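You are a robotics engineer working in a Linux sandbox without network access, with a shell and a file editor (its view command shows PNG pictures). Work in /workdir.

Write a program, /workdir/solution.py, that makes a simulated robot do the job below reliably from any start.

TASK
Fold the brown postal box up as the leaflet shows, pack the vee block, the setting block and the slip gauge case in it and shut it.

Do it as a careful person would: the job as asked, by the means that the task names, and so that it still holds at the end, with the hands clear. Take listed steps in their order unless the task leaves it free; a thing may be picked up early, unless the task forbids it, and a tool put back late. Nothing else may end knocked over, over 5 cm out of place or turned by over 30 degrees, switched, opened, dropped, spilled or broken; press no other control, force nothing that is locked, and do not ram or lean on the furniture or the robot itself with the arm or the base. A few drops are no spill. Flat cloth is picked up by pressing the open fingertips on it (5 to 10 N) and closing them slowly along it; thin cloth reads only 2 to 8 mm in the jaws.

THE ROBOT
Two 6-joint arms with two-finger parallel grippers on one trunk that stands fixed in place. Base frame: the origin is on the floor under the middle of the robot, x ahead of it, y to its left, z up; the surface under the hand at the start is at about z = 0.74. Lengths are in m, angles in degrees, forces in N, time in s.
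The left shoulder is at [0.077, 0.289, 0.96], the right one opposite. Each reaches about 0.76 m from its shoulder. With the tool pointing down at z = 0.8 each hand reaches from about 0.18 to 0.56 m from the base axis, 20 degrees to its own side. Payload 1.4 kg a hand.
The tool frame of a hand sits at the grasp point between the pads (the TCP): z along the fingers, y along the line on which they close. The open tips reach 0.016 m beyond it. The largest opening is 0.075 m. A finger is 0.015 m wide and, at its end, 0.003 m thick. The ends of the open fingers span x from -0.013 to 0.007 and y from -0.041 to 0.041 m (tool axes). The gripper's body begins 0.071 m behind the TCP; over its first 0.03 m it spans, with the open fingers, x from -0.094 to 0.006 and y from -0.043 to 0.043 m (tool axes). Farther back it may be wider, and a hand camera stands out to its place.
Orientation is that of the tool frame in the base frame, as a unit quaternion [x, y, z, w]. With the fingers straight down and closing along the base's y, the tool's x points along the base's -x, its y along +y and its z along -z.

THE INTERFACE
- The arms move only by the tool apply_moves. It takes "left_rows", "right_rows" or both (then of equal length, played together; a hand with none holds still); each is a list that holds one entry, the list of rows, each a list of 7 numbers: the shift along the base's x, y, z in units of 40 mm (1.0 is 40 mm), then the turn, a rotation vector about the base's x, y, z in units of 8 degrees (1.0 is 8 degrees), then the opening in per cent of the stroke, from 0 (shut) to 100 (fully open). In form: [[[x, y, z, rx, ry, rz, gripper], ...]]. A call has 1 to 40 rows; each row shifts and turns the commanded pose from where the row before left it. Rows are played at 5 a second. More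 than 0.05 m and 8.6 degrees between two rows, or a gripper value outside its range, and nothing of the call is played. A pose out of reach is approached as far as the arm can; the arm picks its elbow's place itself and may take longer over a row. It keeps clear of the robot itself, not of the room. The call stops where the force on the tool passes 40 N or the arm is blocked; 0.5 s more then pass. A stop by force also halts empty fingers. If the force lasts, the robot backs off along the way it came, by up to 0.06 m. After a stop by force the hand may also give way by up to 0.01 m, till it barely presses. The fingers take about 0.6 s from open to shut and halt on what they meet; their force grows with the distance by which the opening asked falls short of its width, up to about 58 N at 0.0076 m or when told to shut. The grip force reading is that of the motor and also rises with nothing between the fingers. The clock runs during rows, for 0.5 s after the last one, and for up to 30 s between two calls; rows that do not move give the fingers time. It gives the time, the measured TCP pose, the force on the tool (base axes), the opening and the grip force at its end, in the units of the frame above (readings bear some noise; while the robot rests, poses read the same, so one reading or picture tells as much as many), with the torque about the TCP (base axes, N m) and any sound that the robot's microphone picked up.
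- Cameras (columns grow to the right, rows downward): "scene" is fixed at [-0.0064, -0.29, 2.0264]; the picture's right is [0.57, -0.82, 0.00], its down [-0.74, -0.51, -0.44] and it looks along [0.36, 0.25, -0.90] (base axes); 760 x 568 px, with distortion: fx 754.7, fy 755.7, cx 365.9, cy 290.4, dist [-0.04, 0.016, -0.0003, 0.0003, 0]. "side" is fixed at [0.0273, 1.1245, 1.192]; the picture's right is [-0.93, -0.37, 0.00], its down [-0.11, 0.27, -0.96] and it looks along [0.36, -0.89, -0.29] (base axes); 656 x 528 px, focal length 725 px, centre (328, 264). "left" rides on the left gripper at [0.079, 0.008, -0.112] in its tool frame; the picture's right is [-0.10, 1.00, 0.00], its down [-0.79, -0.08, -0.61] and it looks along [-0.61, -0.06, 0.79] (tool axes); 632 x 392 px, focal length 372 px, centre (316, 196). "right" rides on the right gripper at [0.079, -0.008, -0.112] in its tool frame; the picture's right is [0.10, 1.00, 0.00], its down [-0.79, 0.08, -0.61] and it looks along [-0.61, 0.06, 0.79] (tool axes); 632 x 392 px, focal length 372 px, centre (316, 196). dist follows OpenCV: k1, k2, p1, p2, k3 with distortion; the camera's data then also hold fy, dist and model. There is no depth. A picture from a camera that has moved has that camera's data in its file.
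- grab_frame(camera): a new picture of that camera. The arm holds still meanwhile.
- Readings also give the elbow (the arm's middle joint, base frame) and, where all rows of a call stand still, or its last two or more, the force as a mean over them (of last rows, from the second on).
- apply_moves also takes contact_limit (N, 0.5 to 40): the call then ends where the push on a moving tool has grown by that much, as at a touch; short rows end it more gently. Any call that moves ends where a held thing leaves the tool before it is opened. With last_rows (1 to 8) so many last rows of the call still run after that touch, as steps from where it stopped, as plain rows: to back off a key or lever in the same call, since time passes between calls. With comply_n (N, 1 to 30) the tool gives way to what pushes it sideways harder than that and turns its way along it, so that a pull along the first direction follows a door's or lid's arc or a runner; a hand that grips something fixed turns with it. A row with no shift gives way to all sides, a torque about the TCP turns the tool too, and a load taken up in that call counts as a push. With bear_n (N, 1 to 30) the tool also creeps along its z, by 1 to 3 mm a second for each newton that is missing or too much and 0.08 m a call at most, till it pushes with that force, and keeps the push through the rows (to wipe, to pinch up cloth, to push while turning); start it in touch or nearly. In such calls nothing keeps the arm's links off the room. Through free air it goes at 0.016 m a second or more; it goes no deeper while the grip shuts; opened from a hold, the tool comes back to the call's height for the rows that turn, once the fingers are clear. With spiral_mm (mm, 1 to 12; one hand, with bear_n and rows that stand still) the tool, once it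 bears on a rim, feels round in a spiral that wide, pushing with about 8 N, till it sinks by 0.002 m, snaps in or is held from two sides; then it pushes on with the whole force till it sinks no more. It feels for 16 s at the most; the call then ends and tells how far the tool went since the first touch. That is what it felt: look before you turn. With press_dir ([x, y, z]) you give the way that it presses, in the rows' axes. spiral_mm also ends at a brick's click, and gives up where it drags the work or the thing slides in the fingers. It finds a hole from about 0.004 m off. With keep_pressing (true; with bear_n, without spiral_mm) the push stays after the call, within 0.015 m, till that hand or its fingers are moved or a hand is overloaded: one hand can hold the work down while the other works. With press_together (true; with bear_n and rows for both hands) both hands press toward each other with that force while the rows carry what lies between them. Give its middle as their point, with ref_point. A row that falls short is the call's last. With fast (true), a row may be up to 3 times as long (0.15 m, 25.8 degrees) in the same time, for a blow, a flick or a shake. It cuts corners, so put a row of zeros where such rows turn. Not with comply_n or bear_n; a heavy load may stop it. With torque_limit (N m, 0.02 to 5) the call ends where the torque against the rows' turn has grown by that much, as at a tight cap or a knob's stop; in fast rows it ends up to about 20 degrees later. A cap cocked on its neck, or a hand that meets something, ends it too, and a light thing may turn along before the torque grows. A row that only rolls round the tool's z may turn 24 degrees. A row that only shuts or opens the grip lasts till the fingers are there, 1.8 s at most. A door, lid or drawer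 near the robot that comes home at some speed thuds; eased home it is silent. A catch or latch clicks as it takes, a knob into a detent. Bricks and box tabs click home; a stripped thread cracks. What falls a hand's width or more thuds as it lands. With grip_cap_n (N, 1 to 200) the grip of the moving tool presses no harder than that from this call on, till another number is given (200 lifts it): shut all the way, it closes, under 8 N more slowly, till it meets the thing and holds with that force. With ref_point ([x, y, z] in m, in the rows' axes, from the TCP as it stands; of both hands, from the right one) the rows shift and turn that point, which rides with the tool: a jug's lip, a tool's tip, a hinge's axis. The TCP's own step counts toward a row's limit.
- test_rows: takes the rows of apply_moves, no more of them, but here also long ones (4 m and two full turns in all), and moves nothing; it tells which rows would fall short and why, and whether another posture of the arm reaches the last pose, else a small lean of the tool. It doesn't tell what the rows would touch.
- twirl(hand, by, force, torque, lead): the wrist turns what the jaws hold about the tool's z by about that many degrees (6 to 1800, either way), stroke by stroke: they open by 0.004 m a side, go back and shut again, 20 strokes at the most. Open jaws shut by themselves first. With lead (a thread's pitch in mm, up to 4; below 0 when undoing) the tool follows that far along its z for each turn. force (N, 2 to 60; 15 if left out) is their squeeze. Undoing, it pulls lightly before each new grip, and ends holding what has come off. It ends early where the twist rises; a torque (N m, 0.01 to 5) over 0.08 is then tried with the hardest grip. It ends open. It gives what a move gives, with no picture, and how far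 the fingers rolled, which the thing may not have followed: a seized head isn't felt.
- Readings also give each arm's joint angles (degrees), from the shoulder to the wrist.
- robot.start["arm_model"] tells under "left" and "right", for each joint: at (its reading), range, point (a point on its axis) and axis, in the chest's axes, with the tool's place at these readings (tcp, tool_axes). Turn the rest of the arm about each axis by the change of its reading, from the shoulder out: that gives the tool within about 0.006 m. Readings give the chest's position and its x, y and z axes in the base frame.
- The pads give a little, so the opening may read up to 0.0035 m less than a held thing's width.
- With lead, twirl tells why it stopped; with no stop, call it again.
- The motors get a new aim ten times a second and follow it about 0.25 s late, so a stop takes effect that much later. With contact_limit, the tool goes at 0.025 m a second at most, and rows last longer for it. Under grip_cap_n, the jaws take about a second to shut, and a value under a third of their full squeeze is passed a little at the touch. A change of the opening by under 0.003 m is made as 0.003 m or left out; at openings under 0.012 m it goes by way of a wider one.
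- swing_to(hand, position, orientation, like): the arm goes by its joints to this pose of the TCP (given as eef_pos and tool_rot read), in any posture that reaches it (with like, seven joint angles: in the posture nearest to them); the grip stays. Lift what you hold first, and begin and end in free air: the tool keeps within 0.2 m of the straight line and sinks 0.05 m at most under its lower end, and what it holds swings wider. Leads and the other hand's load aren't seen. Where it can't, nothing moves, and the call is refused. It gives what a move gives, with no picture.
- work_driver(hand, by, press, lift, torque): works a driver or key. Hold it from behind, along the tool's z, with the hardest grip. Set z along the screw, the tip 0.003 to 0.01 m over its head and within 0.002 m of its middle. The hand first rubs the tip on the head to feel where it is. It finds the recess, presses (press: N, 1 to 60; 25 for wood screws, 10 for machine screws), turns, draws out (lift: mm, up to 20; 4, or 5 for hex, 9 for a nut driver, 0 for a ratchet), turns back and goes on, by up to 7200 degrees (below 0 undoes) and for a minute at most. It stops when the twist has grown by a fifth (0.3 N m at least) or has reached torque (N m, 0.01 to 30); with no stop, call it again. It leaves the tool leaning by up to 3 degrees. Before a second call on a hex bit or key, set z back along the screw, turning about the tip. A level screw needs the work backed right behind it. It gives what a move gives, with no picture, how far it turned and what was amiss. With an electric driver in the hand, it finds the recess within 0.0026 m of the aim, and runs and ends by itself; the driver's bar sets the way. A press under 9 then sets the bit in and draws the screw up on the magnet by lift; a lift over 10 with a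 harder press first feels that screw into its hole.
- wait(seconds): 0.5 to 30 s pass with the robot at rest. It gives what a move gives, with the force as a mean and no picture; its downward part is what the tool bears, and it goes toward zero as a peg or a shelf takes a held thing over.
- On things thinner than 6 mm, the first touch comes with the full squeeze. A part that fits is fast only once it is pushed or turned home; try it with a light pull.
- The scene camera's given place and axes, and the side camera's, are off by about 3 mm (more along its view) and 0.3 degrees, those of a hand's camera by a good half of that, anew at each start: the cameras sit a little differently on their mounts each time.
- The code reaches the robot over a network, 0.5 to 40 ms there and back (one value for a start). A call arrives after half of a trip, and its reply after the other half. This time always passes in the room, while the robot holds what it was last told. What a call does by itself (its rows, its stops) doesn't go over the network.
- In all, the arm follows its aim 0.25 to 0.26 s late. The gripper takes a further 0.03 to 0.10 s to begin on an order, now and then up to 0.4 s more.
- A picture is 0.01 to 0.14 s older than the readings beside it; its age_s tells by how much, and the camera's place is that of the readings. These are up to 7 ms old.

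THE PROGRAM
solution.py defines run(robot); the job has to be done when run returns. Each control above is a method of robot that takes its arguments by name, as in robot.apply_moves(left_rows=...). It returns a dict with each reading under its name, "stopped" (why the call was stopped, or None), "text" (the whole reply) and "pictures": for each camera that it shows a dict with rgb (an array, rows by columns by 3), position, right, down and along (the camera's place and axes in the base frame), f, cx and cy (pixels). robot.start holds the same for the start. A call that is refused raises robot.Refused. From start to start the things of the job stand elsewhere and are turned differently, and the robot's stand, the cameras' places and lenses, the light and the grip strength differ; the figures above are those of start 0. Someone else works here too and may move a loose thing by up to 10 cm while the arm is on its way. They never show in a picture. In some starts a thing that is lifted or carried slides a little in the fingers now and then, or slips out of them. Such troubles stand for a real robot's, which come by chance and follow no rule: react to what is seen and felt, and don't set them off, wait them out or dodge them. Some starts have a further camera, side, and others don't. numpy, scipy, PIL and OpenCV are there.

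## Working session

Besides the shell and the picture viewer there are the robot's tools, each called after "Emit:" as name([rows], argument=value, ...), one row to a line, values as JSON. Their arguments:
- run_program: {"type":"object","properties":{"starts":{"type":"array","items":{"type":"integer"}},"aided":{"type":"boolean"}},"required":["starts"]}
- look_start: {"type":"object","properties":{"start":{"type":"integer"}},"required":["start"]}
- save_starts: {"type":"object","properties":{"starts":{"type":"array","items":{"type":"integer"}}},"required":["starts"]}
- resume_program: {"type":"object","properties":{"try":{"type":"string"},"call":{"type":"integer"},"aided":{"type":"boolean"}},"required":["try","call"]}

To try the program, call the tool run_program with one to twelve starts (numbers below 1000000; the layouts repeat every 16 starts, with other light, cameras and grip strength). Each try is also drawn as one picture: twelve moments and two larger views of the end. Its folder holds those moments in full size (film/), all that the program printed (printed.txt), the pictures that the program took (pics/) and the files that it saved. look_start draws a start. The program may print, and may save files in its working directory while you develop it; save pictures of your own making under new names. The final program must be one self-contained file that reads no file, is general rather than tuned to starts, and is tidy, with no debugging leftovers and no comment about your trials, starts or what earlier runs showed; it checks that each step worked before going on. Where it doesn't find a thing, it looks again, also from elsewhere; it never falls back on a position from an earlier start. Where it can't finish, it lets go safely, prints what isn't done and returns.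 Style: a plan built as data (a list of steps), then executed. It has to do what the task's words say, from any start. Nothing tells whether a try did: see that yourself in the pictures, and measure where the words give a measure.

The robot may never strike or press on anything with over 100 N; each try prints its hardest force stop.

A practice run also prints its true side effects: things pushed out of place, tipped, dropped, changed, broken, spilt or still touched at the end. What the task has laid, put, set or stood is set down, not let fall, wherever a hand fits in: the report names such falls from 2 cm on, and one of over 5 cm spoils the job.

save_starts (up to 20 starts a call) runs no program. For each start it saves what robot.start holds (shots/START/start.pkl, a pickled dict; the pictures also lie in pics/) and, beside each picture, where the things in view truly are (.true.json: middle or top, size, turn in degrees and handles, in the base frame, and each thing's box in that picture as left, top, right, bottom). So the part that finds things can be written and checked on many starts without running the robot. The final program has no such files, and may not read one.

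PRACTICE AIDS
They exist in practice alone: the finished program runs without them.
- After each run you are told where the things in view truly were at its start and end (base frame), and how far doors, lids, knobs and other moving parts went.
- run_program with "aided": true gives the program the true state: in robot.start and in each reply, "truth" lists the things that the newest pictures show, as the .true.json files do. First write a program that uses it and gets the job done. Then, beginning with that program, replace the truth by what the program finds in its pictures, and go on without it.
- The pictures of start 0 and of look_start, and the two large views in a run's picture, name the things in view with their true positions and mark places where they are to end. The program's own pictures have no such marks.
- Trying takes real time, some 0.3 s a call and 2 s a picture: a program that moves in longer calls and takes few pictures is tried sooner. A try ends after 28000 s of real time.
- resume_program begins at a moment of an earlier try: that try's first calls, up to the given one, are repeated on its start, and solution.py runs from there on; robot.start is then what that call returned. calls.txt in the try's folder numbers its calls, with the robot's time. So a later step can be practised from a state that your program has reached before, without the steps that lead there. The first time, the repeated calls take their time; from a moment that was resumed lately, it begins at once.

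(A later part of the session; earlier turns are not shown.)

View /workdir/v/a.png

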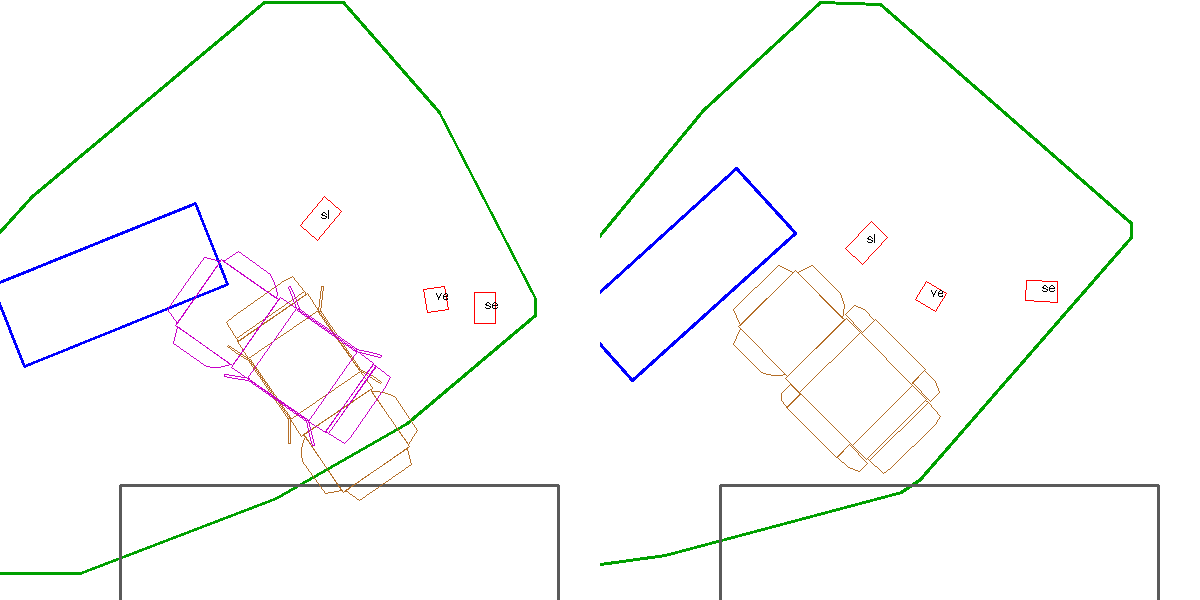

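```bash
cd /workdir && wc -l dev/*.py | tail -40 && cat dev/job.py
```

```text
    14 dev/brief.py
     9 dev/build.py
   169 dev/core.py
    38 dev/ev.py
    30 dev/evitems.py
    10 dev/evshow.py
    14 dev/feas.py
   200 dev/finding.py
    41 dev/ident.py
   469 dev/job.py
    14 dev/maps.py
    52 dev/mock.py
   165 dev/model.py
    18 dev/mont.py
   399 dev/motion.py
   360 dev/moves.py
    24 dev/reinspect.py
    10 dev/replay.py
    63 dev/shape.py
    12 dev/showfound.py
    13 dev/showitems.py
    15 dev/showpacked.py
    47 dev/state.py
    11 dev/top.py
   310 dev/vision.py
   117 dev/xp.py
  2624 total
from moves import *

SPOT = np.array([0.40, 0.07])
HANDY = (0.52, -0.12, 0.4)
ROOM = np.array([[-0.074, -0.05], [0.074, 0.068]])
SEARCH = [(0.55, -0.2), (0.6, 0.05), (0.4, -0.3), (0.7, -0.3), (0.4, 0.1), (0.45, 0.35)]


def cheapest(cost, places, count):
    """The indices of so many cheap places, not too near each other."""
    for _ in range(count):
        i = cost.argmin()
        yield i
        cost = cost + 4 * np.exp(-np.square(places - places[i]).sum(1) / 3)
        cost[i] = np.inf


class Packer(Body):
    """Keeps track of the box and the items, and brings them where the hands can work on them."""

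    def __init__(self, robot):
        super().__init__(robot)
        self.leaflet, self.places, self.ready = None, {}, False

    def pose(self):
        return self.world.x[self.world.at['box']].copy()

    def loose(self):
        return [name for name in ITEMS if self.places[name][3] == 0]

    def packed(self, name):
        """Whether an item lies in its own place in the box, clear of where the wings and the flap go."""
        corners = put(relative(frame_at(*self.places[name]), self.world.box()), ITEMS[name].corners())[:, :2]
        return block_gaps(ROOM, corners).max() == 0 and math.dist(1000 * corners.mean(0), ITEMS[name].slot) < 15

    def gaze(self, hand, place, roll=0, distance=0.3):
        here = relative((np.eye(3), np.zeros(3)), self.world.box())
        options = gazes(np.r_[place, TABLE_Z], distance, roll)
        choice = self.choose([(cost, [key.within(here)]) for cost, (key,) in options], hands=[hand])
        if choice.room > 0:
            self.travel(hand, options[choice.index][1][0])
        return self.view(hand)

    def survey(self):
        """Find the table, the leaflet, the blank and the items, and learn the arms' errors from views of the blank."""
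        views = [self.view('scene', self.robot.start)] if self.reply is self.robot.start else []
        for hand in sorted(HANDS, key=lambda hand: -abs(self.measured(hand).tip[1])):
            self.park(hand)
        views += [self.view(camera) for camera in ('scene', *HANDS)]
        for view in views[-2:]:
            self.world.fit_mount(view)
        self.map_room(views)
        pose = find_blank(views, self.world.table)
        if pose is None:
            raise Trouble('the blank is not in sight')
        self.world.reset(self.world.at['box'], pose, [0.008, 0.008, rad(3)])
        self.world.fit(views[-3:-2])
        for hand in HANDS:
            for roll in (-50, 50, 0):
                views.append(self.gaze(hand, self.pose()[:2], roll))
                self.world.fit(views[-1:])
            self.park(hand)
        self.map_room(views)
        self.inspect(self.state(), self.state())
        self.locate(*ITEMS)
        self.ready = True

    def map_room(self, views):
        for view in views:
            self.world.aim(view)
        self.world.table = find_table(views)
        self.leaflet = find_leaflet(views, self.world.table)
        self.avoid(self.places)

    def avoid(self, names):
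        """Keep the arms off the leaflet and these items."""
        self.blocks = {name: (*frame_at(*self.places[name]), ITEMS[name].bounds()) for name in names}
        if self.leaflet:
            self.blocks['leaflet'] = self.leaflet

    def spot_items(self, view):
        """Note where the view shows items, on the table or in the box, and tell which it shows."""
        def allowed(place):
            if self.leaflet:
                R, t, bounds = self.leaflet
                if block_gaps(bounds, (np.linspace([*place, TABLE_Z], [*place, 1], 12) - t) @ R).min() < 0.025:
                    return False
            return inside(self.world.table, place) > 0 or level(place)

        def level(place):
            return CARD * (inside(HULLS[0], relative(frame_at(*place, 0), self.world.box())[1][:2]) > 0)
        if self.leaflet:
            view.hide(block_corners(*self.leaflet))
        found = find_items(view, allowed, level, self.places)
        self.places.update(found)
        return set(found)

    def locate(self, *names):
        self.park_both()
        seen = self.spot_items(self.view('scene'))
        for place in [self.places[name][:2] for name in names if name in self.places and name not in seen] + SEARCH:
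            if seen >= set(names):
                break
            hand = 'left' if place[1] > 0.06 else 'right'
            self.park(other(hand))
            seen |= self.spot_items(self.gaze(hand, place, 30 * ((self.failures + 1) % 3 - 1)))
        self.avoid(self.places)
        self.park_both()
        if not seen >= set(names):
            raise Trouble(f'the {(set(names) - seen).pop()} is not in sight')

    def park_both(self):
        for hand in HANDS:
            self.park(hand)

    def box_view(self, camera):
        view = self.view(camera)
        for name, place in self.places.items():
            view.hide(put(frame_at(*place), 1.2 * ITEMS[name].corners()))
        if self.leaflet:
            view.hide(block_corners(*self.leaflet))
        return view

    def measure(self, before, after, lost=False):
        self.park_both()
        views = [self.box_view(camera) for camera in CAMERAS]
        state = measure_box(views, self.world.table, before, after, lost)
        self.world.doubt(state, 0.003, np.where(state != before, 5, 1)[3:])
        if self.world.fit(views, 0.25 if lost else 0.08):
            return True
        self.world.doubt(after, 0.003, 5)
        return False

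    def inspect(self, before, after):
        """Measure the box after work that was to take it from one state to another."""
        if self.measure(before, after):
            return
        angles = self.world.angles()
        if 20 < angles['back'] < 70 and len(self.loose()) == len(ITEMS):
            with suppress(Trouble):
                choice = self.choose(levels(angles))
                keys = levels(angles)[choice.index][1]
                self.travel(choice.hand, keys[0].within(self.world.box()))
                self.perform(choice.hand, keys)
            if self.measure(before, after):
                return
        if not self.measure(before, after, lost=True):
            raise Trouble('the box does not look as it should')

    def sight(self, hand, item=None):
        """Look from close by, and check that the box or the item is still where it was."""
        if item is None:
            self.world.doubt(self.state(), 0.002, 2)
            if not self.world.fit([self.box_view(hand)], 0.12 + 0.05 * self.failures):
                raise Trouble('the box has been moved')
            return
        was, period = self.places[item], ITEMS[item].period()
        if item not in self.spot_items(self.view(hand)):
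            raise Trouble(f'the {item} is gone from its place')
        now = self.places[item]
        now[2] -= period * round((now[2] - was[2]) / period)
        if math.dist(now[:2], was[:2]) > 0.02 or abs(now[2] - was[2]) > rad(12):
            raise Trouble(f'the {item} has been moved')

    def work(self, ways, choice, item=None, outcome=None):
        """Hold the box if the choice asks for it, look, and do the thing; `ways` gives the options for the state as known."""
        if choice.room <= 0:
            raise Trouble('the hands have no room')
        hand, idle = choice.hand, other(choice.hand)
        if choice.hold:
            self.travel(idle, choice.hold[0].within(self.world.box()))
            self.perform(idle, choice.hold[1:])
        self.travel(hand, ways()[choice.index][1][0].within(self.world.box()))
        self.sight(hand, item)
        self.perform(hand, ways()[choice.index][1])
        if outcome is not None:
            self.world.x[:len(outcome)] = outcome
        self.park(hand)
        self.perform(idle, choice.hold[-2::-1])
        self.park(idle)

    def let_go(self):
        """Put down what is held, and take both hands clear."""
        for hand in [hand for hand in (self.mover, other(self.mover)) if self.arms[hand].key is not LOOKOUTS[hand]]:
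            with suppress(Trouble):
                if self.laden == hand and self.arms[hand].opening > 0.03:
                    here = self.measured(hand)
                    q = self.joints(hand, [here.but(shift=-depth * UP) for depth in range(0, 70, 4)])[0]
                    self.play(hand, [(angles, 0) for angles in q], contact_limit=8)
            self.laden = None
            with suppress(Trouble):
                here = self.measured(hand).but(min(1000 * self.arms[hand].opening + 14, 75), pause=3)
                self.follow(hand, [here, here.but(back=30, shift=25 * UP)])
            with suppress(Trouble):
                self.park(hand)
        self.park_both()

    def state(self, pose=None, **creases):
        angles = {**self.world.angles(), **creases}
        return np.r_[self.pose() if pose is None else pose, rad([angles[name] for name in CREASES])]

    def strain(self, poses):
        """How badly places suit the box: by overhang, and by nearness to the chest, the items and the leaflet."""
        def at(points):
            turned = (points[:, 0] + 1j * points[:, 1]) * np.exp(1j * poses[:, 2:])
            return np.stack([turned.real + poses[:, :1], turned.imag + poses[:, 1:2], points[:, 2] + 0 * turned.real], -1)
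        corners = at(np.vstack(slabs((0, 0, 0), self.world.angles())))
        base, ears = (inside(self.world.table, at(SLABS[0] * scale)[..., :2]).min(1) for scale in (1, [1.3, 1.7, 1]))
        cost = 30 * ramp(base, 0.015, -0.07) + 6 * ramp(ears, 0.025, -0.06) + 20 * ramp(block_gaps(CHEST, corners).min(1), 0.005, 0)
        placed = fold(self.world.angles())
        edges = at(np.array([put(placed[NAMES[i]], point) for i, point in zip(EDGE_PANEL[::4], EDGE_POINT[::4])]) + TABLE_Z * UP)
        for name in self.loose():
            cost += 3 * ramp(np.linalg.norm(edges[..., :2] - self.places[name][:2], axis=-1).min(1), 0.085, 0.06)
        if self.leaflet:
            R, t, bounds = self.leaflet
            gap = block_gaps(bounds, (edges - t) @ R).min(1)
            cost += 3 * ramp(gap, 0.06, 0.025) + 30 * ramp(gap, 0.025, 0)
        return cost

    def station(self, yaws, judge, heeded=ITEMS):
        """Bring the box where `judge` finds the hands room, turned near one of these yaws. Returns the choice there."""
        for moves in range(5):
            now, angles = self.pose(), self.world.angles()
            handles = [name for name in ('side-', 'side+') if angles[name] > 40] or [
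                name for name in CREASES if 'ear' in name and angles[name] > 45]
            turn = min((rad(yaw) - wrap(now[2] - rad(45)) - rad(45) for yaw in yaws), key=abs) if handles else 0
            far = abs(turn) > rad(95)
            goal = now[2] + (turn / 2 if far else turn)
            poses = np.vstack([now, list(product(SPOT[0] + np.arange(-4, 9, 2) / 100, SPOT[1] + np.arange(-14, 13, 2) / 100,
                                                 goal + rad(np.arange(-32, 33, 8) if handles else [0])))])
            scale = np.array([0.02, 0.04, rad(7)])
            cost = np.abs((poses - [*SPOT, goal]) / scale).sum(1) + self.strain(poses)
            cost[0] += 99 if far else -3 - 3 * moves
            tried = []
            for i in cheapest(cost, poses / scale, 10):
                self.avoid(heeded if i == 0 else ())
                choice = judge(frame_at(*poses[i]))
                tried.append((9 if far else choice.room * (1 if i else 5 if moves else 2), i, choice))
                if tried[-1][0] >= 5:
                    break
            _, i, choice = max(tried)
            self.avoid(self.places)
            if i == 0:
                return choice
            self.move_box(poses[i], handles)
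        raise Trouble('the box finds no place to be worked on')

    def move_box(self, goal, handles):
        now = self.pose()
        sweep = np.linspace(now, goal, 12)
        self.clear(sweep)
        if handles:
            def ways():
                return slides(self.world.angles(), handles, self.pose(), goal)
        else:
            def ways():
                return draws((0, 30), 2, 1000 * relative(frame_at(*goal), self.world.box())[1][:2], 6)
        before, after = self.state(), self.state(goal)
        load = {name: relative(frame_at(*place), self.world.box()) for name, place in self.places.items() if place[3]}
        self.avoid(self.loose())
        self.work(ways, self.choose(ways()), outcome=after)
        for name, (R, t) in load.items():
            self.places[name] = np.r_[put(self.world.box(), t)[:2], goal[2] + unspin(R)[2], CARD]
        self.avoid(self.places)
        self.inspect(before, after)

    def distances(self, sweep, points):
        """How far points on the table are from the box at any of these places."""
        placed = fold({**self.world.angles(), **ajar(0)})
        points = np.c_[points, np.full(len(points), TABLE_Z)]
        return np.min([panel_gaps(placed, (points - t) @ R) for R, t in (frame_at(*pose) for pose in sweep)], axis=0)

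    def clear(self, sweep):
        """Set aside the items that the box would come near."""
        later = [(*SPOT, yaw) for yaw in rad(np.arange(-60, 31, 15))]
        for moved in range(8):
            self.locate(*self.loose())
            near = [name for name in self.loose()
                    if self.distances(sweep, block_corners(*self.blocks[name])[:, :2]).min() < 0.03 - 0.003 * moved]
            if not near:
                return
            try:
                self.set_aside(min(near, key=lambda name: self.places[name][1]), sweep, later, 6)
            except Trouble:
                self.let_go()
        raise Trouble('the items stay in the way')

    def refuges(self, name, foot, sweep, later, need):
        """Places for an item, the best first, each with the height at which to carry it there."""
        start, points = self.places[name][:2], GROUND[::4, 60::4].reshape(-1, 3)[:, :2]
        points = points[(inside(self.world.table, points) > 0.045) & (np.abs(np.linalg.norm(points - foot, axis=1) - 0.47) < 0.18)]
        others = np.array([place[:2] for key, place in self.places.items() if key != name])
        between = np.linspace(start + 0 * points, points, 9)[1:]
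        passing = np.linalg.norm(between[..., None, :] - others, axis=-1).min(-1)
        crossing = self.distances([self.pose()], between.reshape(-1, 2)).reshape(passing.shape).min(0)
        way = np.linalg.norm(points - start, axis=1)
        cost = (need * ramp(np.linalg.norm(points - foot, axis=1), 0.49, 0.68) + 6 * ramp(inside(self.world.table, points), 0.075, 0.04)
                + 45 * ramp(self.distances(sweep, points), 0.09, 0) + 12 * ramp(self.distances(later, points), 0.1, 0)
                + 30 * ramp(passing[-1], 0.1, 0.04) + 4 * ramp(passing.min(0), 0.08, 0.05) + 10 * ramp(crossing, 0.03, 0)
                + way / 0.08 + 2 * self.failures * ramp(way, 0.06, 0))
        if self.leaflet:
            R, t, bounds = self.leaflet
            above = np.concatenate([np.insert(between, 2, TABLE_Z + height, -1) for height in (0, 0.12)])
            cost += 40 * ramp(block_gaps(bounds, (above - t) @ R).min(0), 0.1, 0.02)
        for i in cheapest(cost, points / 0.03, 8):
            yield (*points[i], math.atan2(*(points[i] - foot)[::-1])), 48 if crossing[i] < 0.03 else 33 if passing[:, i].min() < 0.078 else 8

    def set_aside(self, name, sweep, later, need):
        """Take an item clear of the box's sweeps and of the other items, and within easy reach as far as there is need."""
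        def local(pose):
            return relative(frame_at(*pose), self.world.box())

        def by_grip(goal, rise):
            return hands_over(ITEMS[name], local(self.places[name]), local(goal), rise)

        def by_touch(goal, _):
            here, there = (1000 * local(pose)[1][:2] for pose in (self.places[name], goal))
            return draws(here, ITEMS[name].size[2], there - here, 13)
        self.avoid(set(self.places) - {name})
        for foot in sorted((arm.chain.foot[:2] for arm in self.arms.values()), key=partial(math.dist, self.places[name][:2] - [0, 0.1])):
            for ways in (partial(how, *refuge) for refuge in self.refuges(name, foot, sweep, later, need) for how in (by_grip, by_touch)):
                choice = self.choose(ways(), touch=())
                if choice.room >= 3:
                    return self.work(ways, choice, name)
        raise Trouble(f'the {name} is out of reach')


class Survey(NamedTuple):
    what: str
    leaves: dict = {}
    tries: int = 3

    def done(self, packer):
        return packer.ready

    def do(self, packer):
        packer.survey()


class Fold(NamedTuple):
    """Work on creases: how, with the box turned how, held where, the angles that it leaves, and those that it must."""
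    what: str
    ways: Callable
    yaws: tuple
    pin: Callable
    leaves: dict
    needs: Callable
    lying: dict = {}
    tries: int = 7

    def done(self, packer):
        return self.needs(packer.world.angles())

    def do(self, packer):
        def ways():
            return self.ways(packer.world.angles())
        holds = self.pin and self.pin()
        choice = packer.station(self.yaws, lambda frame: packer.choose(ways(), holds, frame=frame, angles=self.lying))
        before, after = packer.state(), packer.state(**self.leaves)
        packer.work(ways, choice, outcome=after)
        packer.inspect(before, after)


class Lock(Fold):
    def done(self, packer):
        return packer.heard.count('click') >= 2 and super().done(packer)


class Pack(NamedTuple):
    what: str
    name: str
    yaws: tuple
    leaves: dict = {}
    tries: int = 10

    def done(self, packer):
        return packer.packed(self.name)

    def do(self, packer):
        def ways():
            return packs(ITEMS[self.name], relative(frame_at(*packer.places[self.name]), packer.world.box()))

        def judge(frame):
            return min(packer.choose(options, frame=frame, angles=ajar(0), touch=touch) for options, touch in (
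                (shuts(packer.world.angles()), NAMES), (packs(ITEMS['slip gauge case'], relative(frame_at(*HANDY), frame)), ())))
        if len(packer.loose()) == len(ITEMS) and not packer.failures:
            packer.station(self.yaws, judge, ())
        packer.locate(self.name)
        packer.avoid(set(packer.places) - {self.name})
        choice = packer.choose(ways(), touch=())
        if choice.room < 3:
            return packer.set_aside(self.name, [packer.pose()], [packer.pose()], 30)
        packer.work(ways, choice, self.name)
        packer.places[self.name] = np.r_[put(packer.world.box(), on_blank(ITEMS[self.name].slot))[:2], packer.pose()[2], CARD]
        packer.inspect(packer.state(), packer.state())
        packer.locate(self.name)


def side_steps(ear):
    side, (u, v) = PANELS[ear][0], np.sign(HINGES[ear][0][:2])
    ears = [name for name in CREASES if PANELS[name][0] == side]
    yaws = (-55, 125)
    return [
        Fold(f'lift the {ear}', partial(lifts, ear), yaws,
             partial(pins, u * np.r_[30, 60, 100], -v * np.r_[20, 55, 95], (97 * u, -50 * v), 20),
             {ear: 66}, lambda a: a[ear] > 45 or a[side] > 35),
        Fold(f'haul the {side} up', partial(hauls, ear), yaws, partial(pins, (0, -40 * u), (-50, 0, 50), (-40 * u, 60 * v), 22),
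             {ear: -7, side: 53}, lambda a: a[side] > 35 and a[ear] < 15),
        Fold(f'fold the {side} over', partial(rakes, side, 38, 44, 145), yaws, None, {side: 72}, lambda a: a[side] > 62),
        Fold(f'crease the {side}', partial(rakes, side, 38, 58, 175), yaws, None,
             {side: 89, **dict.fromkeys(ears, -25)}, lambda a: a[side] > 82)]


def ear_step(ear, yaw):
    u, v = np.sign(HINGES[ear][0][:2])
    return Fold(f'turn the {ear} in', partial(crimps, ear), (yaw,), partial(pins, -u * np.r_[0, 25, 50], -v * np.r_[35, 10, -15], (0, 0), 12),
                {ear: 87}, lambda a: a[ear] > 79)


PIN_BACK = partial(pins, (-20, 0, 20), (15, 30, 45), (0, 25), 16)
PIN_FRONT = partial(pins, (-30, 0, 30), (-35, -10), (0, -10), 14)
PLAN = [
    Survey('find the blank and the items'),
    *side_steps('back ear-'),
    *side_steps('front ear+'),
    ear_step('back ear-', -35),
    ear_step('back ear+', -30),
    ear_step('front ear-', 24),
    ear_step('front ear+', 24),
    Fold('bend the front up', partial(rocks, 'front', 50), (15,), None, {'front': 15}, lambda a: a['front'] > 7),
    Fold('raise the front', raises, (15,), PIN_BACK, wall(47, 3, 0), lambda a: a['front'] > 30),
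    Fold('bend its top over', bends, (15,), PIN_BACK, wall(50, 54, 24), lambda a: a['top'] + a['inner'] > 52, wall(90, 90, 90)),
    Fold('roll the inner wall over', tucks, (15,), PIN_BACK, TRAY, lambda a: a['front'] > 80, TRAY),
    Lock('press its tabs home', presses, (15,), None, TRAY, lambda a: a['front'] > 80),
    Fold('bend the back up', partial(rocks, 'back', 60), (15,), None, {'back': 20}, lambda a: a['back'] > 7),
    Fold('raise the back and the lid', hoists, (18,), PIN_FRONT, ajar(47), lambda a: a['back'] + a['lid'] > 30),
    *[Fold(f'turn the {wing} in', partial(rolls, wing), (20,), PIN_FRONT, {wing: 68}, lambda a, wing=wing: a[wing] > 45, ajar(0))
      for wing in ('wing-', 'wing+')],
    Fold('turn the flap in', partial(rolls, 'flap'), (15,), None, {'flap': 70, 'back': 10, 'lid': 19}, lambda a: a['flap'] > 48, ajar(0)),
    *[Fold(f'crease the {wing}', partial(rakes, wing, 30, 43, 175), (15,), None, {wing: 94}, lambda a, wing=wing: a[wing] > 86, ajar(0))
      for wing in ('wing-', 'wing+')],
    *[Pack(f'pack the {name}', name, (-14,)) for name in ITEMS],
    Fold('shut the lid', shuts, (-14,), None, {'back': 88, 'lid': 93, 'flap': 85}, lambda a: a['back'] > 80 and a['back'] + a['lid'] > 175, ajar(0)),
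]


def execute(packer, plan):
    """Do each step until it is seen to be done. Returns the steps that are left."""
    troubles = Trouble, packer.robot.Refused
    for i, step in enumerate(plan):
        for packer.failures in range(step.tries):
            if step.done(packer):
                break
            try:
                step.do(packer)
            except troubles as trouble:
                print(f'{step.what}: {trouble}')
                with suppress(*troubles):
                    packer.let_go()
                    if packer.ready:
                        packer.inspect(packer.state(), packer.state(**step.leaves))
        if not step.done(packer):
            return plan[i:]
    return []


def run(robot):
    for step in execute(Packer(robot), PLAN):
        print('not done:', step.what)
```

```bash
cd /workdir && cat dev/moves.py
```

```text
from motion import *


def hand_axes(fingers, camera_side):
    z = unit(fingers)
    x = unit(np.array(camera_side, float) - z * (z @ camera_side))
    return np.c_[x, cross_matrix(z) @ x, z]


def pose(tip, R, opening, finger=0, **how):
    """A key from lengths in mm; with `finger` (+1 or -1 along the tool's y) the place is that finger's tip."""
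    return Key((np.array(tip, float) - R[:, 1] * finger * opening / 2) / 1000, R, opening / 1000, **how)


def on_panel(name, angles, out, along=0.0, above=0.0):
    """A point (mm) given from the middle of a panel's crease, and the panel's axes: out, along, above."""
    middle, way = HINGES[name]
    R, t = panel_frame(name, angles)
    axes = R @ np.c_[cross_matrix(UP) @ way, way, UP]
    return (R @ middle + t) * 1000 + axes @ [out, along, above], axes


def pinch(name, angles, out, along, slant, camera, opening, above=0.0, roll=0.0, **how):
    """The fingers on both faces of a panel, pointing at its crease but for the slant."""
    tip, axes = on_panel(name, angles, out, along, above)
    c, s = math.cos(rad(slant)), math.sin(rad(slant))
    R = about(axes[:, 1], roll) @ hand_axes(axes @ [-c, s, 0], axes @ [s, c, 0] * camera)
    return pose(tip, R, opening, **how)


def variants(way, **choices):
    return [way(**dict(zip(choices, values))) for values in product(*choices.values())]


def pins(us, vs, best, force):
    """Press the blank onto the table with the shut fingers, near the line along which it will be pushed."""
    def way(spot, lean, yaw):
        down = pose((*spot, 3), spin(rad([*lean, 0])) @ Rz(yaw) @ DOWN, 0, push=-force * UP)
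        return 0.2 * np.hypot(*lean) + 0.08 * math.dist(spot, best), [down.but(shift=50 * UP), down.but(shift=4 * UP), down]
    return variants(way, spot=product(us, vs), lean=product((-22, 0, 22), repeat=2), yaw=range(0, 360, 45))


def flicks(name, length, places, leans, now, stages):
    """Push on a panel's edge, towards its crease, and carry it up by friction through stages of
    (angles, distance from the crease, force)."""
    out, along = on_panel(name, {}, 0)[1].T[:2]
    force, height = stages[0][2], on_panel(name, now, length)[0][2]
    under = min(height - 3, 10) if height > 8 else 1.5
    stages = [stage for stage in stages[:-3] if on_panel(name, stage[0], length)[0][2] > height + 5] + stages[-3:]

    def way(place, tilt, camera, lean):
        R = about(out, tilt) @ about(np.cross(UP, out), lean) @ hand_axes(-UP, camera * along)

        def at(angles, s, inward, down=-1.0, above=-under, **how):
            return pose(on_panel(name, angles, s, place, above)[0], R, 60, np.sign(R[:, 1] @ out), push=-inward * out - down * UP, **how)
        if height > 8:
            near, *meet = at(now, length + 10, 0, 0), at(now, length, force, 0, pace=0.6)
        else:
            near, *meet = (at({}, length + 8, 0, 2, pace=0.5), at({}, length, force, 3, pace=0.6, pause=2), at({}, length, 3, 9, pause=2),
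                           at({}, length, force, 3, note='feel'), at({}, length, force, 0))
        clear = at(*stages[-3][:2], 0, 0, -22)
        return 0.4 * abs(tilt) + 0.3 * abs(lean - leans[0]) + 0.05 * abs(place), [
            near.but(shift=45 * UP), near.but(shift=8 * UP, note='settle'), near, *meet,
            *[at(*stage, pace=0.6) for stage in stages[:-1]], at(*stages[-1], above=-1.5, pause=4), clear, clear.but(shift=35 * UP)]
    return variants(way, place=places, tilt=(-20, -12, -6, 0, 6, 12, 20), camera=(-1, 1), lean=leans)


def lifts(ear, angles):
    length, place = 49 if 'front' in ear else 47.2, -4 * np.sign(HINGES[ear][0][0] * HINGES[ear][1][0])
    return flicks(ear, length, [place], (7, 14), angles, [({ear: a}, length - inset, force) for a, inset, force in (
        (13, 0, 6), (26, 0, 6), (42, 1, 5), (60, 5, 2.8), (80, 11, 1.8), (112, 13, 1.4))])


def wall(front, top, inner):
    return {'front': front, 'top': top, 'inner': inner}


def raises(angles):
    return flicks('inner', 35.6, (-12, 0, 12), (16, 10), angles, [(wall(front, bend, bend), out, force) for front, bend, out, force in (
        (18, 6, 35.6, 5), (35, 10, 35.6, 4.5), (52, 10, 33, 3.5), (72, 10, 28, 3.5), (90, 10, 22, 3.5))])


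def ajar(angle):
    """The back and the lid when the lid has come up that far from flat."""
    back = min(0.58 * angle, 90)
    return {'back': back, 'lid': angle - back}


def hoists(angles):
    return flicks('flap', 30.2, (-40, 0, 40), (20, 12), angles, [({'back': back, 'lid': lid}, out, force) for back, lid, out, force in (
        (16, 10, 30, 2), (26, 24, 26, 2), (36, 34, 20, 1.5), (50, 42, 15, 1.3), (70, 48, 12, 1.3))])


def hauls(ear, angles):
    """Stand a side up by its lifted ear, and turn the ear back so that it won't prop the side."""
    side = PANELS[ear][0]
    outward = np.sign(HINGES[ear][0][0] * HINGES[ear][1][0])
    first, (hinge, axis) = angles[side], HINGES[side]

    def way(start, end, camera, bend):
        def at(a, e, slant, torque=0.0, g=0, above=0, **how):
            key = pinch(ear, {ear: e, side: a}, 24, 5 * outward, -slant * outward, camera, g, above, **how)
            swing = np.cross(axis, key.tip - hinge)
            return key._replace(tip=key.tip + 0.008 * key.R[:, 2], push=torque * swing / (swing @ swing))
        wide, last = at(first, bend, start, 0, 50, -10), at(65, -5, end, 0, 36, pause=1)
        return 0.08 * abs(start - 30) + 0.08 * abs(end - 60) + 0.1 * abs(bend - 65), [
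            wide.but(back=45), wide, at(first, bend, start, 0, 24, pace=0.4), at(first, bend, start, pause=2, note='pinched'),
            at(first + 30, bend - 5, (2 * start + end) / 3, 0.16), at(first / 2 + 60, bend - 20, (start + 2 * end) / 3, 0.16),
            at(88, 10, end, 0.12), at(105, -50, end, 0.12, pause=3), at(65, -5, end), last, last.but(back=45)]
    return variants(way, start=(-10, 10, 30), end=(60, 75, 90, 105), camera=(-1, 1), bend=(60, 75))


def lifted(angles, by):
    """The creases when the lid has been pushed up by so many degrees."""
    back = min(angles['back'] + 0.58 * by, 90)
    return {**angles, 'back': back, 'lid': angles['back'] + angles['lid'] + by - back}


def lid_grasps(upper):
    """Slants and camera sides that keep the fingers' broad side off the lid."""
    if not upper:
        return list(product((-30, -15, 0, 15, 30), (-1, 1)))
    return [(-upper * slant, upper) for slant in (30, 45, 60, 75, 90)] + [(-upper * slant, -upper) for slant in (25, 40, 55)]


def rolls(name, angles):
    """Pinch a wing or the flap of the raised lid and roll it in."""
    now, upper = angles['back'] + angles['lid'], np.sign(HINGES[name][1][1])

    def way(along, grasp, early, lifts, top):
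        at = lambda by, a, g=0, **how: pinch(name, {**lifted(angles, by), name: a}, 17, along, *grasp, g, squeeze=45, **how)
        (first, last), start, rest = lifts, angles[name] + early, 0.5 * top
        grip = at(first, start, pause=2, note='pinched')

        def behind(by, gap, opening, **how):
            tip, axes = on_panel(name, lifted(angles, by), 17, along, -gap - early / 5)
            return pose(tip, grip.R, opening, -np.sign(grip.R[:, 1] @ axes[:, 2]), **how)
        wide, free = behind(0, 15, 60), at(max(last, 20 - now) if last < 0 else 0.6 * last, rest, 30, pause=1)._replace(R=at(last, rest).R)
        return 0.1 * early + 0.2 * (140 - top) + 0.05 * abs(first - 15), [
            wide.but(back=45), wide, behind(first, 2, 40), behind(first, 2, 16, pace=0.3), grip,
            *[at(*both) for both in np.linspace((first, start), (last, top), 5)[1:-1]],
            at(last, top, pause=4), at(last, (top + rest) / 2), at(last, rest), at(last, rest, 20), free, free.but(back=45)]
    if name == 'flap':
        return variants(way, along=(-30, 0, 30), grasp=lid_grasps(upper), early=(20, 35),
                        lifts=[(6, 8 - now), (6, 25 - now)], top=(110, 125, 140))
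    return variants(way, along=[38 * upper], grasp=lid_grasps(upper), early=(15, 30, 45), lifts=[(by, by) for by in (8, 20, 35)], top=(120, 140))


def presses(angles):
    """Press on the top of the front wall with the shut fingers."""
    def way(place, across, along, yaw):
        on = pose((place, -66.5, 43), Ry(along) @ Rx(across) @ Rz(yaw) @ DOWN, 0)
        return 0.5 * abs(across) + 0.2 * abs(along) + 0.05 * abs(place), [
            on.but(shift=45 * UP), on.but(shift=6 * UP, note='settle'), on, on.but(push=-7 * UP, pause=1, note='borne'),
            on.but(push=-27 * UP, pause=3), on, on.but(shift=45 * UP)]
    return variants(way, place=(-30, 0, 30), across=(-12, 0, 12), along=(-15, 0, 15), yaw=(90, 270))


def levels(angles):
    """Press the tray back down when the box has come to rest on its lid."""
    def way(lean, yaw):
        keys = [pose(1000 * put(bend('back', -share * angles['back']), on_blank((0, 25))) + 4 * UP, Rx(-lean) @ Rz(yaw) @ DOWN, 0, pace=0.4)
                for share in (1.3, 0.8, 0.4, 0.1)]
        return 0.2 * abs(lean - 30), [keys[0].but(back=50), *keys, keys[-1].but(back=70)]
    return variants(way, lean=(20, 30, 40), yaw=range(0, 360, 45))


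def crimps(ear, angles):
    """Sweep an ear round with one finger while the other keeps outside the side, then squeeze the two flat together."""
    hinge, axes = on_panel(ear, {PANELS[ear][0]: 90}, 0)
    out, inward = axes[:, 0], axes[:, 2]
    now = rad(angles[ear])

    def way(lean, tilt):
        R = about(out, lean) @ about(np.cross(UP, out), tilt) @ hand_axes(-UP, -out)

        def at(beyond, within, opening, push=(0, 0), **how):
            return pose(hinge - 5 * UP + beyond * out + within * inward, R, opening, np.sign(R[:, 1] @ inward),
                        push=push[0] * out + push[1] * inward, squeeze=8, **how)
        first = at(36, min(47 * math.sin(now) - 22, 0), 14)
        free, last = at(20, 20, 34, pause=1), at(-40, 18, 42).but(shift=6 * UP)
        return 0.3 * abs(lean) + 0.2 * abs(tilt), [
            first.but(back=50), first, at(36, 0, 14, (0, 1)), at(28, 16, 30, (-1, 1)), at(8, 26, 42, (-1.5, 0)),
            at(-18, 22, 36, (-1.5, -1), pace=0.7), at(-24, 12, 18, (-1, 0), pace=0.4), at(-24, 5, 0, (-1, 0), pause=5),
            at(-24, 18, 30, pace=0.5), at(0, 24, 38), free, free.but(back=32), last.but(back=26), last,
            last.but(24, shift=13.5 * inward, push=3.5 * inward, pause=2), last, last.but(back=45)]
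    return variants(way, lean=(-12, 0, 12), tilt=(-30, -15, 0, 15, 30))


def strokes(angles, out, stages, leanings, ending):
    """Lead the inner wall with one finger, while the other keeps outside the front, through stages of
    (front, top, inner, share of the lean, that finger's distance from the front, force inwards, force down)."""
    def way(tilt, camera, leaning):
        upright = Ry(tilt) @ hand_axes(-UP, (camera, 0, 0))

        def at(front, top, inner, lean=1, slack=None, inward=0, down=0, above=-2, **how):
            tip, R = on_panel('inner', wall(front, top, inner), out, 0, above)[0], Rx(lean * leaning) @ upright
            foot, axes = on_panel('front', {'front': front}, 0, 0, -1.5)
            opening = 50 if slack is None else (tip - foot) @ axes[:, 2] / abs(R[:, 1] @ axes[:, 2]) + slack
            return pose(tip, R, opening, np.sign(R[1, 1]), push=np.array([0, inward, -down]), pace=0.5, pause=1, squeeze=45, **how)
        first = at(angles['front'], angles['top'], angles['inner'], note='settle', above=-18)
        return 0.3 * abs(tilt) + 0.3 * (leanings[0] - leaning), [first.but(back=40), first, *[at(*stage) for stage in stages], *ending(at, upright)]
    return variants(way, tilt=(-24, -12, 0, 12, 24), camera=(-1, 1), leaning=leanings)


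def bends(angles):
    """Stand the front up and bend its top over onto the ears."""
    return strokes(angles, 25, [(*creases, 1, None, *push) for creases, push in (
        ((70, 8, 5), (2, 0)), ((90, 16, 12), (5, 1)), ((90, 32, 19), (5, 3)), ((90, 45, 27), (2, 5.5)), ((88, 80, 20), (-1.5, 9)),
        ((88, 90, 25), (-2, 14)), ((88, 90, 25), (-2, 14)), ((80, 75, 10), (0, 2)))], (16, 8),
        lambda at, _: [at(60, 57, 2, above=-20), at(60, 57, 2, above=-20).but(back=40)])


def tucks(angles):
    """Catch the front between the fingers and stand it up, roll the inner wall down over the ears, and stroke its tabs into the slots."""
    rest, first = angles['top'] + angles['inner'], max(angles['front'] + 8, 64)

    def stage(front, curl, lean, slack, inward, extra=0):
        strain = max(curl - rest, 8)
        top, dip = min(54 + 0.7 * strain, 90), rad(front + rest + strain - 180)
        spring = 6.2 * min(strain / 70, 1) * (math.cos(dip) + 0.3 * math.sin(dip))
        return front, top, rest + strain - top, lean, slack, inward, spring + extra

    def ending(at, R):
        low, high = (pose((0, -68.2, height), R, 0, squeeze=45) for height in (9, 27))
        keys = [low.but(12, pace=0.4, pause=1), low.but(push=2 * UP, pause=4), low.but(pause=2, squeeze=3), low.but(pause=3, note='pinched')]
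        for squeeze in (6, 10):
            keys += [low.but(13, pause=2), high.but(13, pause=1), high.but(pause=6, squeeze=squeeze),
                     low.but(push=-(1.5 * squeeze + 7) * UP, pace=0.5, pause=3, squeeze=squeeze), low.but(push=-3 * UP, squeeze=squeeze)]
        return [*keys, low.but(30, pause=2), low.but(30, back=58)]
    return strokes(angles, 27, [
        stage(first, 180 - first, 1, 16, 0.5), stage(first, 180 - first, 1, 0, 2), stage(77, 118, 0.75, 0, 3), stage(88, 122, 0.45, 0, 2),
        stage(89, 135, 0.2, 1, 0), stage(90, 146, 0.1, 2, -1, 1), stage(90, 154, 0, 3.5, -1, 2)], (36, 30, 24), ending)


def steers(angles, handles, frames, down):
    """Pinch the box by a standing side or ear and take it through frames, bearing down on it."""
    def way(name, along, slant, camera, steep):
        place = along if 'side' in name else 5 * np.sign(HINGES[name][0][0] * HINGES[name][1][0])

        def at(opening, **how):
            return pinch(name, {**angles, name: min(angles[name] + steep, 90)}, 18 if 'side' in name else 24, place, slant, camera,
                         opening, squeeze=45 if down else 30, **how)
        last = at(30, pause=1).within(frames[-1])
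        return 0.1 * abs(slant) + 0.1 * steep, [
            at(40).but(back=45), at(40), at(0, pause=2, note='pinched'),
            *[at(0).within(frame)._replace(push=-down * UP) for frame in frames], at(0, pause=1).within(frames[-1]), last, last.but(back=45)]
    return variants(way, name=handles, along=(-35, 0, 35), slant=range(-45, 46, 15), camera=(-1, 1), steep=(5, 20))


def slides(angles, handles, now, goal):
    """Slide the box from one (x, y, yaw) to another."""
    return steers(angles, handles, [relative(frame_at(*place), frame_at(*now)) for place in np.linspace(now, goal, 5)[1:]], 0)


def rocks(crease, by, angles):
    """Rock the tray over a crease and back, so that the table bends up the panel beyond it."""
    return steers(angles, ['side-', 'side+'], [bend(crease, -by * s) for s in (0.25, 0.5, 0.75, 1, 1, 1, 0.75, 0.5, 0.25, 0)], 5)


def rakes(name, length, anchor, top, angles):
    """Press one finger on the card inside a standing panel, and with the other bend the panel over to `top` degrees."""
    out, along = on_panel(name, {}, 0)[1].T[:2]
    raised = [{key: s * angles[key] for key in ('back', 'lid')} for s in ((1, 0.6, 0.3, 0) if 'wing' in name else (0,))]
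    hold, first = min(length - 4, 0.6 * anchor), min(anchor, 60 - length * math.cos(rad(angles[name])))

    def way(place, tilt, camera):
        def at(lean, opening, down=0, inward=0, state={}, above=1.5, anchor=anchor, **how):
            R = about(out, tilt) @ about(np.cross(UP, out), -lean) @ hand_axes(-UP, camera * along)
            tip = on_panel(name, state, -anchor, place, 1.5)[0] + (above - 1.5) * UP
            return pose(tip, R, opening, -np.sign(R[:, 1] @ out), push=-down * UP - inward * out, **how)

        def over(angle, **how):
            span = anchor + hold * np.exp(1j * rad(angle))
            return at(deg(np.angle(span)), abs(span), 4 + angle / 8, angle / 25 - 2, **how)
        near = [at(6, 75, state=state, above=7, anchor=first) for state in raised]
        clear = [at(18, 75, state=state, above=8) for state in raised[::-1]]
        return 0.3 * abs(tilt) + 0.05 * abs(place), [
            near[0].but(shift=45 * UP), *near, near[-1].but(note='settle'), at(6, 75, above=6), at(6, 75, above=0), at(6, 75, 15),
            at(18, 0.95 * anchor + 0.5 * length, 16, 1, pace=0.6), over(95, pace=0.5), over(120, pace=0.2),
            *[over(angle, pace=0.4, pause=1) for angle in range(135, top, 15)], over(top, pause=4), over(top - 20),
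            at(26, 70, 14, pace=0.3, pause=2), *clear, clear[-1].but(shift=45 * UP)]
    return variants(way, place=(-20, 0, 20), tilt=(-24, -12, 0, 12, 24), camera=(-1, 1))


def hands_over(item, start, goal, rise):
    """Take an item that lies at one frame and set it down at another, `rise` mm above the table on the way."""
    def way(camera, lean, turn):
        R = Ry(camera * lean) @ hand_axes(-UP, (camera, 0, 0))
        low = pose((8 * R[0, 2], 0, 4 + 6 * abs(R[0, 2])), R, 0, squeeze=50)
        end = (goal[0] @ Rz(turn), goal[1])
        swing, loose = unspin(end[0] @ start[0].T), min(item.size[0], item.size[1] + 3) + 7
        gate = end[1] + unit(start[1] - end[1]) * min(0.16, 0.8 * math.dist(start[1], end[1]))
        if rise > 40 and gate[1] > 0.07:
            gate = np.array([math.copysign(0.16, gate[0]), 0.07, 0])

        def high(share, place, **how):
            return low.but(shift=rise * UP, push=item.weight * UP, **how).within((spin(share * swing) @ start[0], place * [1, 1, 0]))
        take = [low.but(75, back=75, shift=15 * R[:, 0] + 10 * UP), low.but(72, shift=28 * UP, note='settle'), low.but(loose + 16), low.but(pause=4, note='gripped')]
        leave = [low.but(push=-2 * UP, pace=0.5, pause=1, note='set_down'), low.but(loose, pause=3), low.but(loose, shift=80 * UP)]
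        return 0.15 * abs(lean - 5), [
            *[key.within(start) for key in take], high(0, start[1], note='trim'), high(0.5, (start[1] + gate) / 2),
            high(1, gate, note='trim'), high(1, end[1], note='trim'), *[key.within(end) for key in leave]]
    return variants(way, camera=(-1, 1), lean=range(-20, 46, 5), turn=(0, 180))


def packs(item, start):
    return hands_over(item, start, (np.eye(3), np.array([*item.slot, 1000 * CARD]) / 1000), 48)


def draws(place, height, shift, force):
    """Press on top of a thing with the shut fingers and draw it along the table."""
    pull = unit([*shift, 0]) * 0.55 * force - force * UP

    def way(heading, lean, roll):
        R = Rz(heading) @ Ry(lean) @ Rz(roll) @ DOWN
        on, there = pose((*place, height + 1), R, 0), (*shift, 0)
        return 0.1 * lean, [
            on.but(shift=60 * UP), on.but(shift=8 * UP, note='settle'), on.but(shift=-2 * UP), on.but(push=-force * UP), on.but(push=pull),
            on.but(shift=there, push=pull, pace=0.7, pause=3), on.but(shift=there, push=-force * UP), on.but(shift=there),
            on.but(shift=there + 60 * UP)]
    return variants(way, heading=range(0, 360, 20), lean=(0, 20, 40, 55, 68), roll=range(0, 360, 90))


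def shuts(angles):
    """Stroke the lid over so that the back wall leads, draw the flap in with the other finger, and press the lid home."""
    back, lid = angles['back'], angles['lid']
    stages = [(85, 5, 120), (90, 15, 118), (90, 30, 115), (90, 45, 112, 0.8), (90, 58, 110, 0.6)] if lid < 30 else [
        (back + 8, lid + 2, 62), (75, max(lid, 56), 64), (88, 60, 76, 0.8), (90, 64, 92, 0.6)]

    def way(camera, tilt, leaning, place):
        def at(spot, lean, opening=0, push=(0, 0), **how):
            R = Rx(-lean) @ Ry(tilt) @ hand_axes(-UP, (camera, 0, 0))
            return pose((place, *spot[-2:]), R, opening, np.sign(R[1, 1]), push=np.array([0.0, *push]), squeeze=10, **how)

        def behind(back, lid, out, share=1.0, gap=4, **how):
            return at(on_panel('lid', {'back': back, 'lid': lid}, out, 0, -gap)[0], share * leaning, **how)

        def hook(back, gap, **how):
            key = behind(back, lid, 135, 0.8, 1.5, **how)
            return key._replace(tip=key.tip + 0.024 * key.R[:, 2] + [0, gap / 1000, 0])
        first, *rise = [behind(back, lid, stages[0][2], gap=25)] if back + lid > 75 else [
            hook(back, 22), *[hook(angle, 0, push=(-1, 0)) for angle in np.linspace(back, 80 - lid, 4)]]
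        return 0.3 * abs(tilt) + 0.2 * (40 - leaning) + 0.05 * abs(place), [
            first.but(back=40), first, *rise, *[behind(*stage, pace=0.6) for stage in stages], at((-28, 82), 14, 0, (-0.5, -1)),
            at((-28, 82), 12, 52, (-0.5, -1), pause=2), at((-28, 82), -8, 50, (-0.5, -1), pace=0.5, pause=1),
            at((-28, 82), -16, 40, (0, -1), pace=0.4), at((-28, 82), -24, 32, (0.5, -1), pace=0.4),
            at((-26, 82), -30, 26, (2, -1), pace=0.4, pause=2), at((-28, 55), -28, 26, (2, -2), pace=0.4, pause=2),
            at((-30, 54), -14, 32, (0, -2), pace=0.5), at((-30, 52), 12, 40, (0, -2), pause=1),
            at((-30, 43), 10, 40, (0, -3), pace=0.5, pause=2), at((-30, 60), 10, 40), at((0, 140), 10, 40)]
    return variants(way, camera=(-1, 1), tilt=(-24, -12, 0, 12, 24), leaning=(30, 40), place=(-30, 0, 30))


def gazes(target, distance, roll):
    """Point a hand's camera at a place (base frame), with the hand rolled about that far."""
    def way(pitch, yaw, extra):
        R = Rz(yaw) @ Ry(-pitch) @ Rz(roll + extra) @ DOWN
        tip = target - R @ (np.array([-0.35, 0, 0.93]) * distance + [0.079, 0, -0.112 - TIP])
        return 0.1 * (abs(pitch - 10) + abs(extra)), [Key(tip, R, STROKE)]
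    return variants(way, pitch=range(-10, 61, 10), yaw=range(-45, 46, 15), extra=(-20, 0, 20))
```

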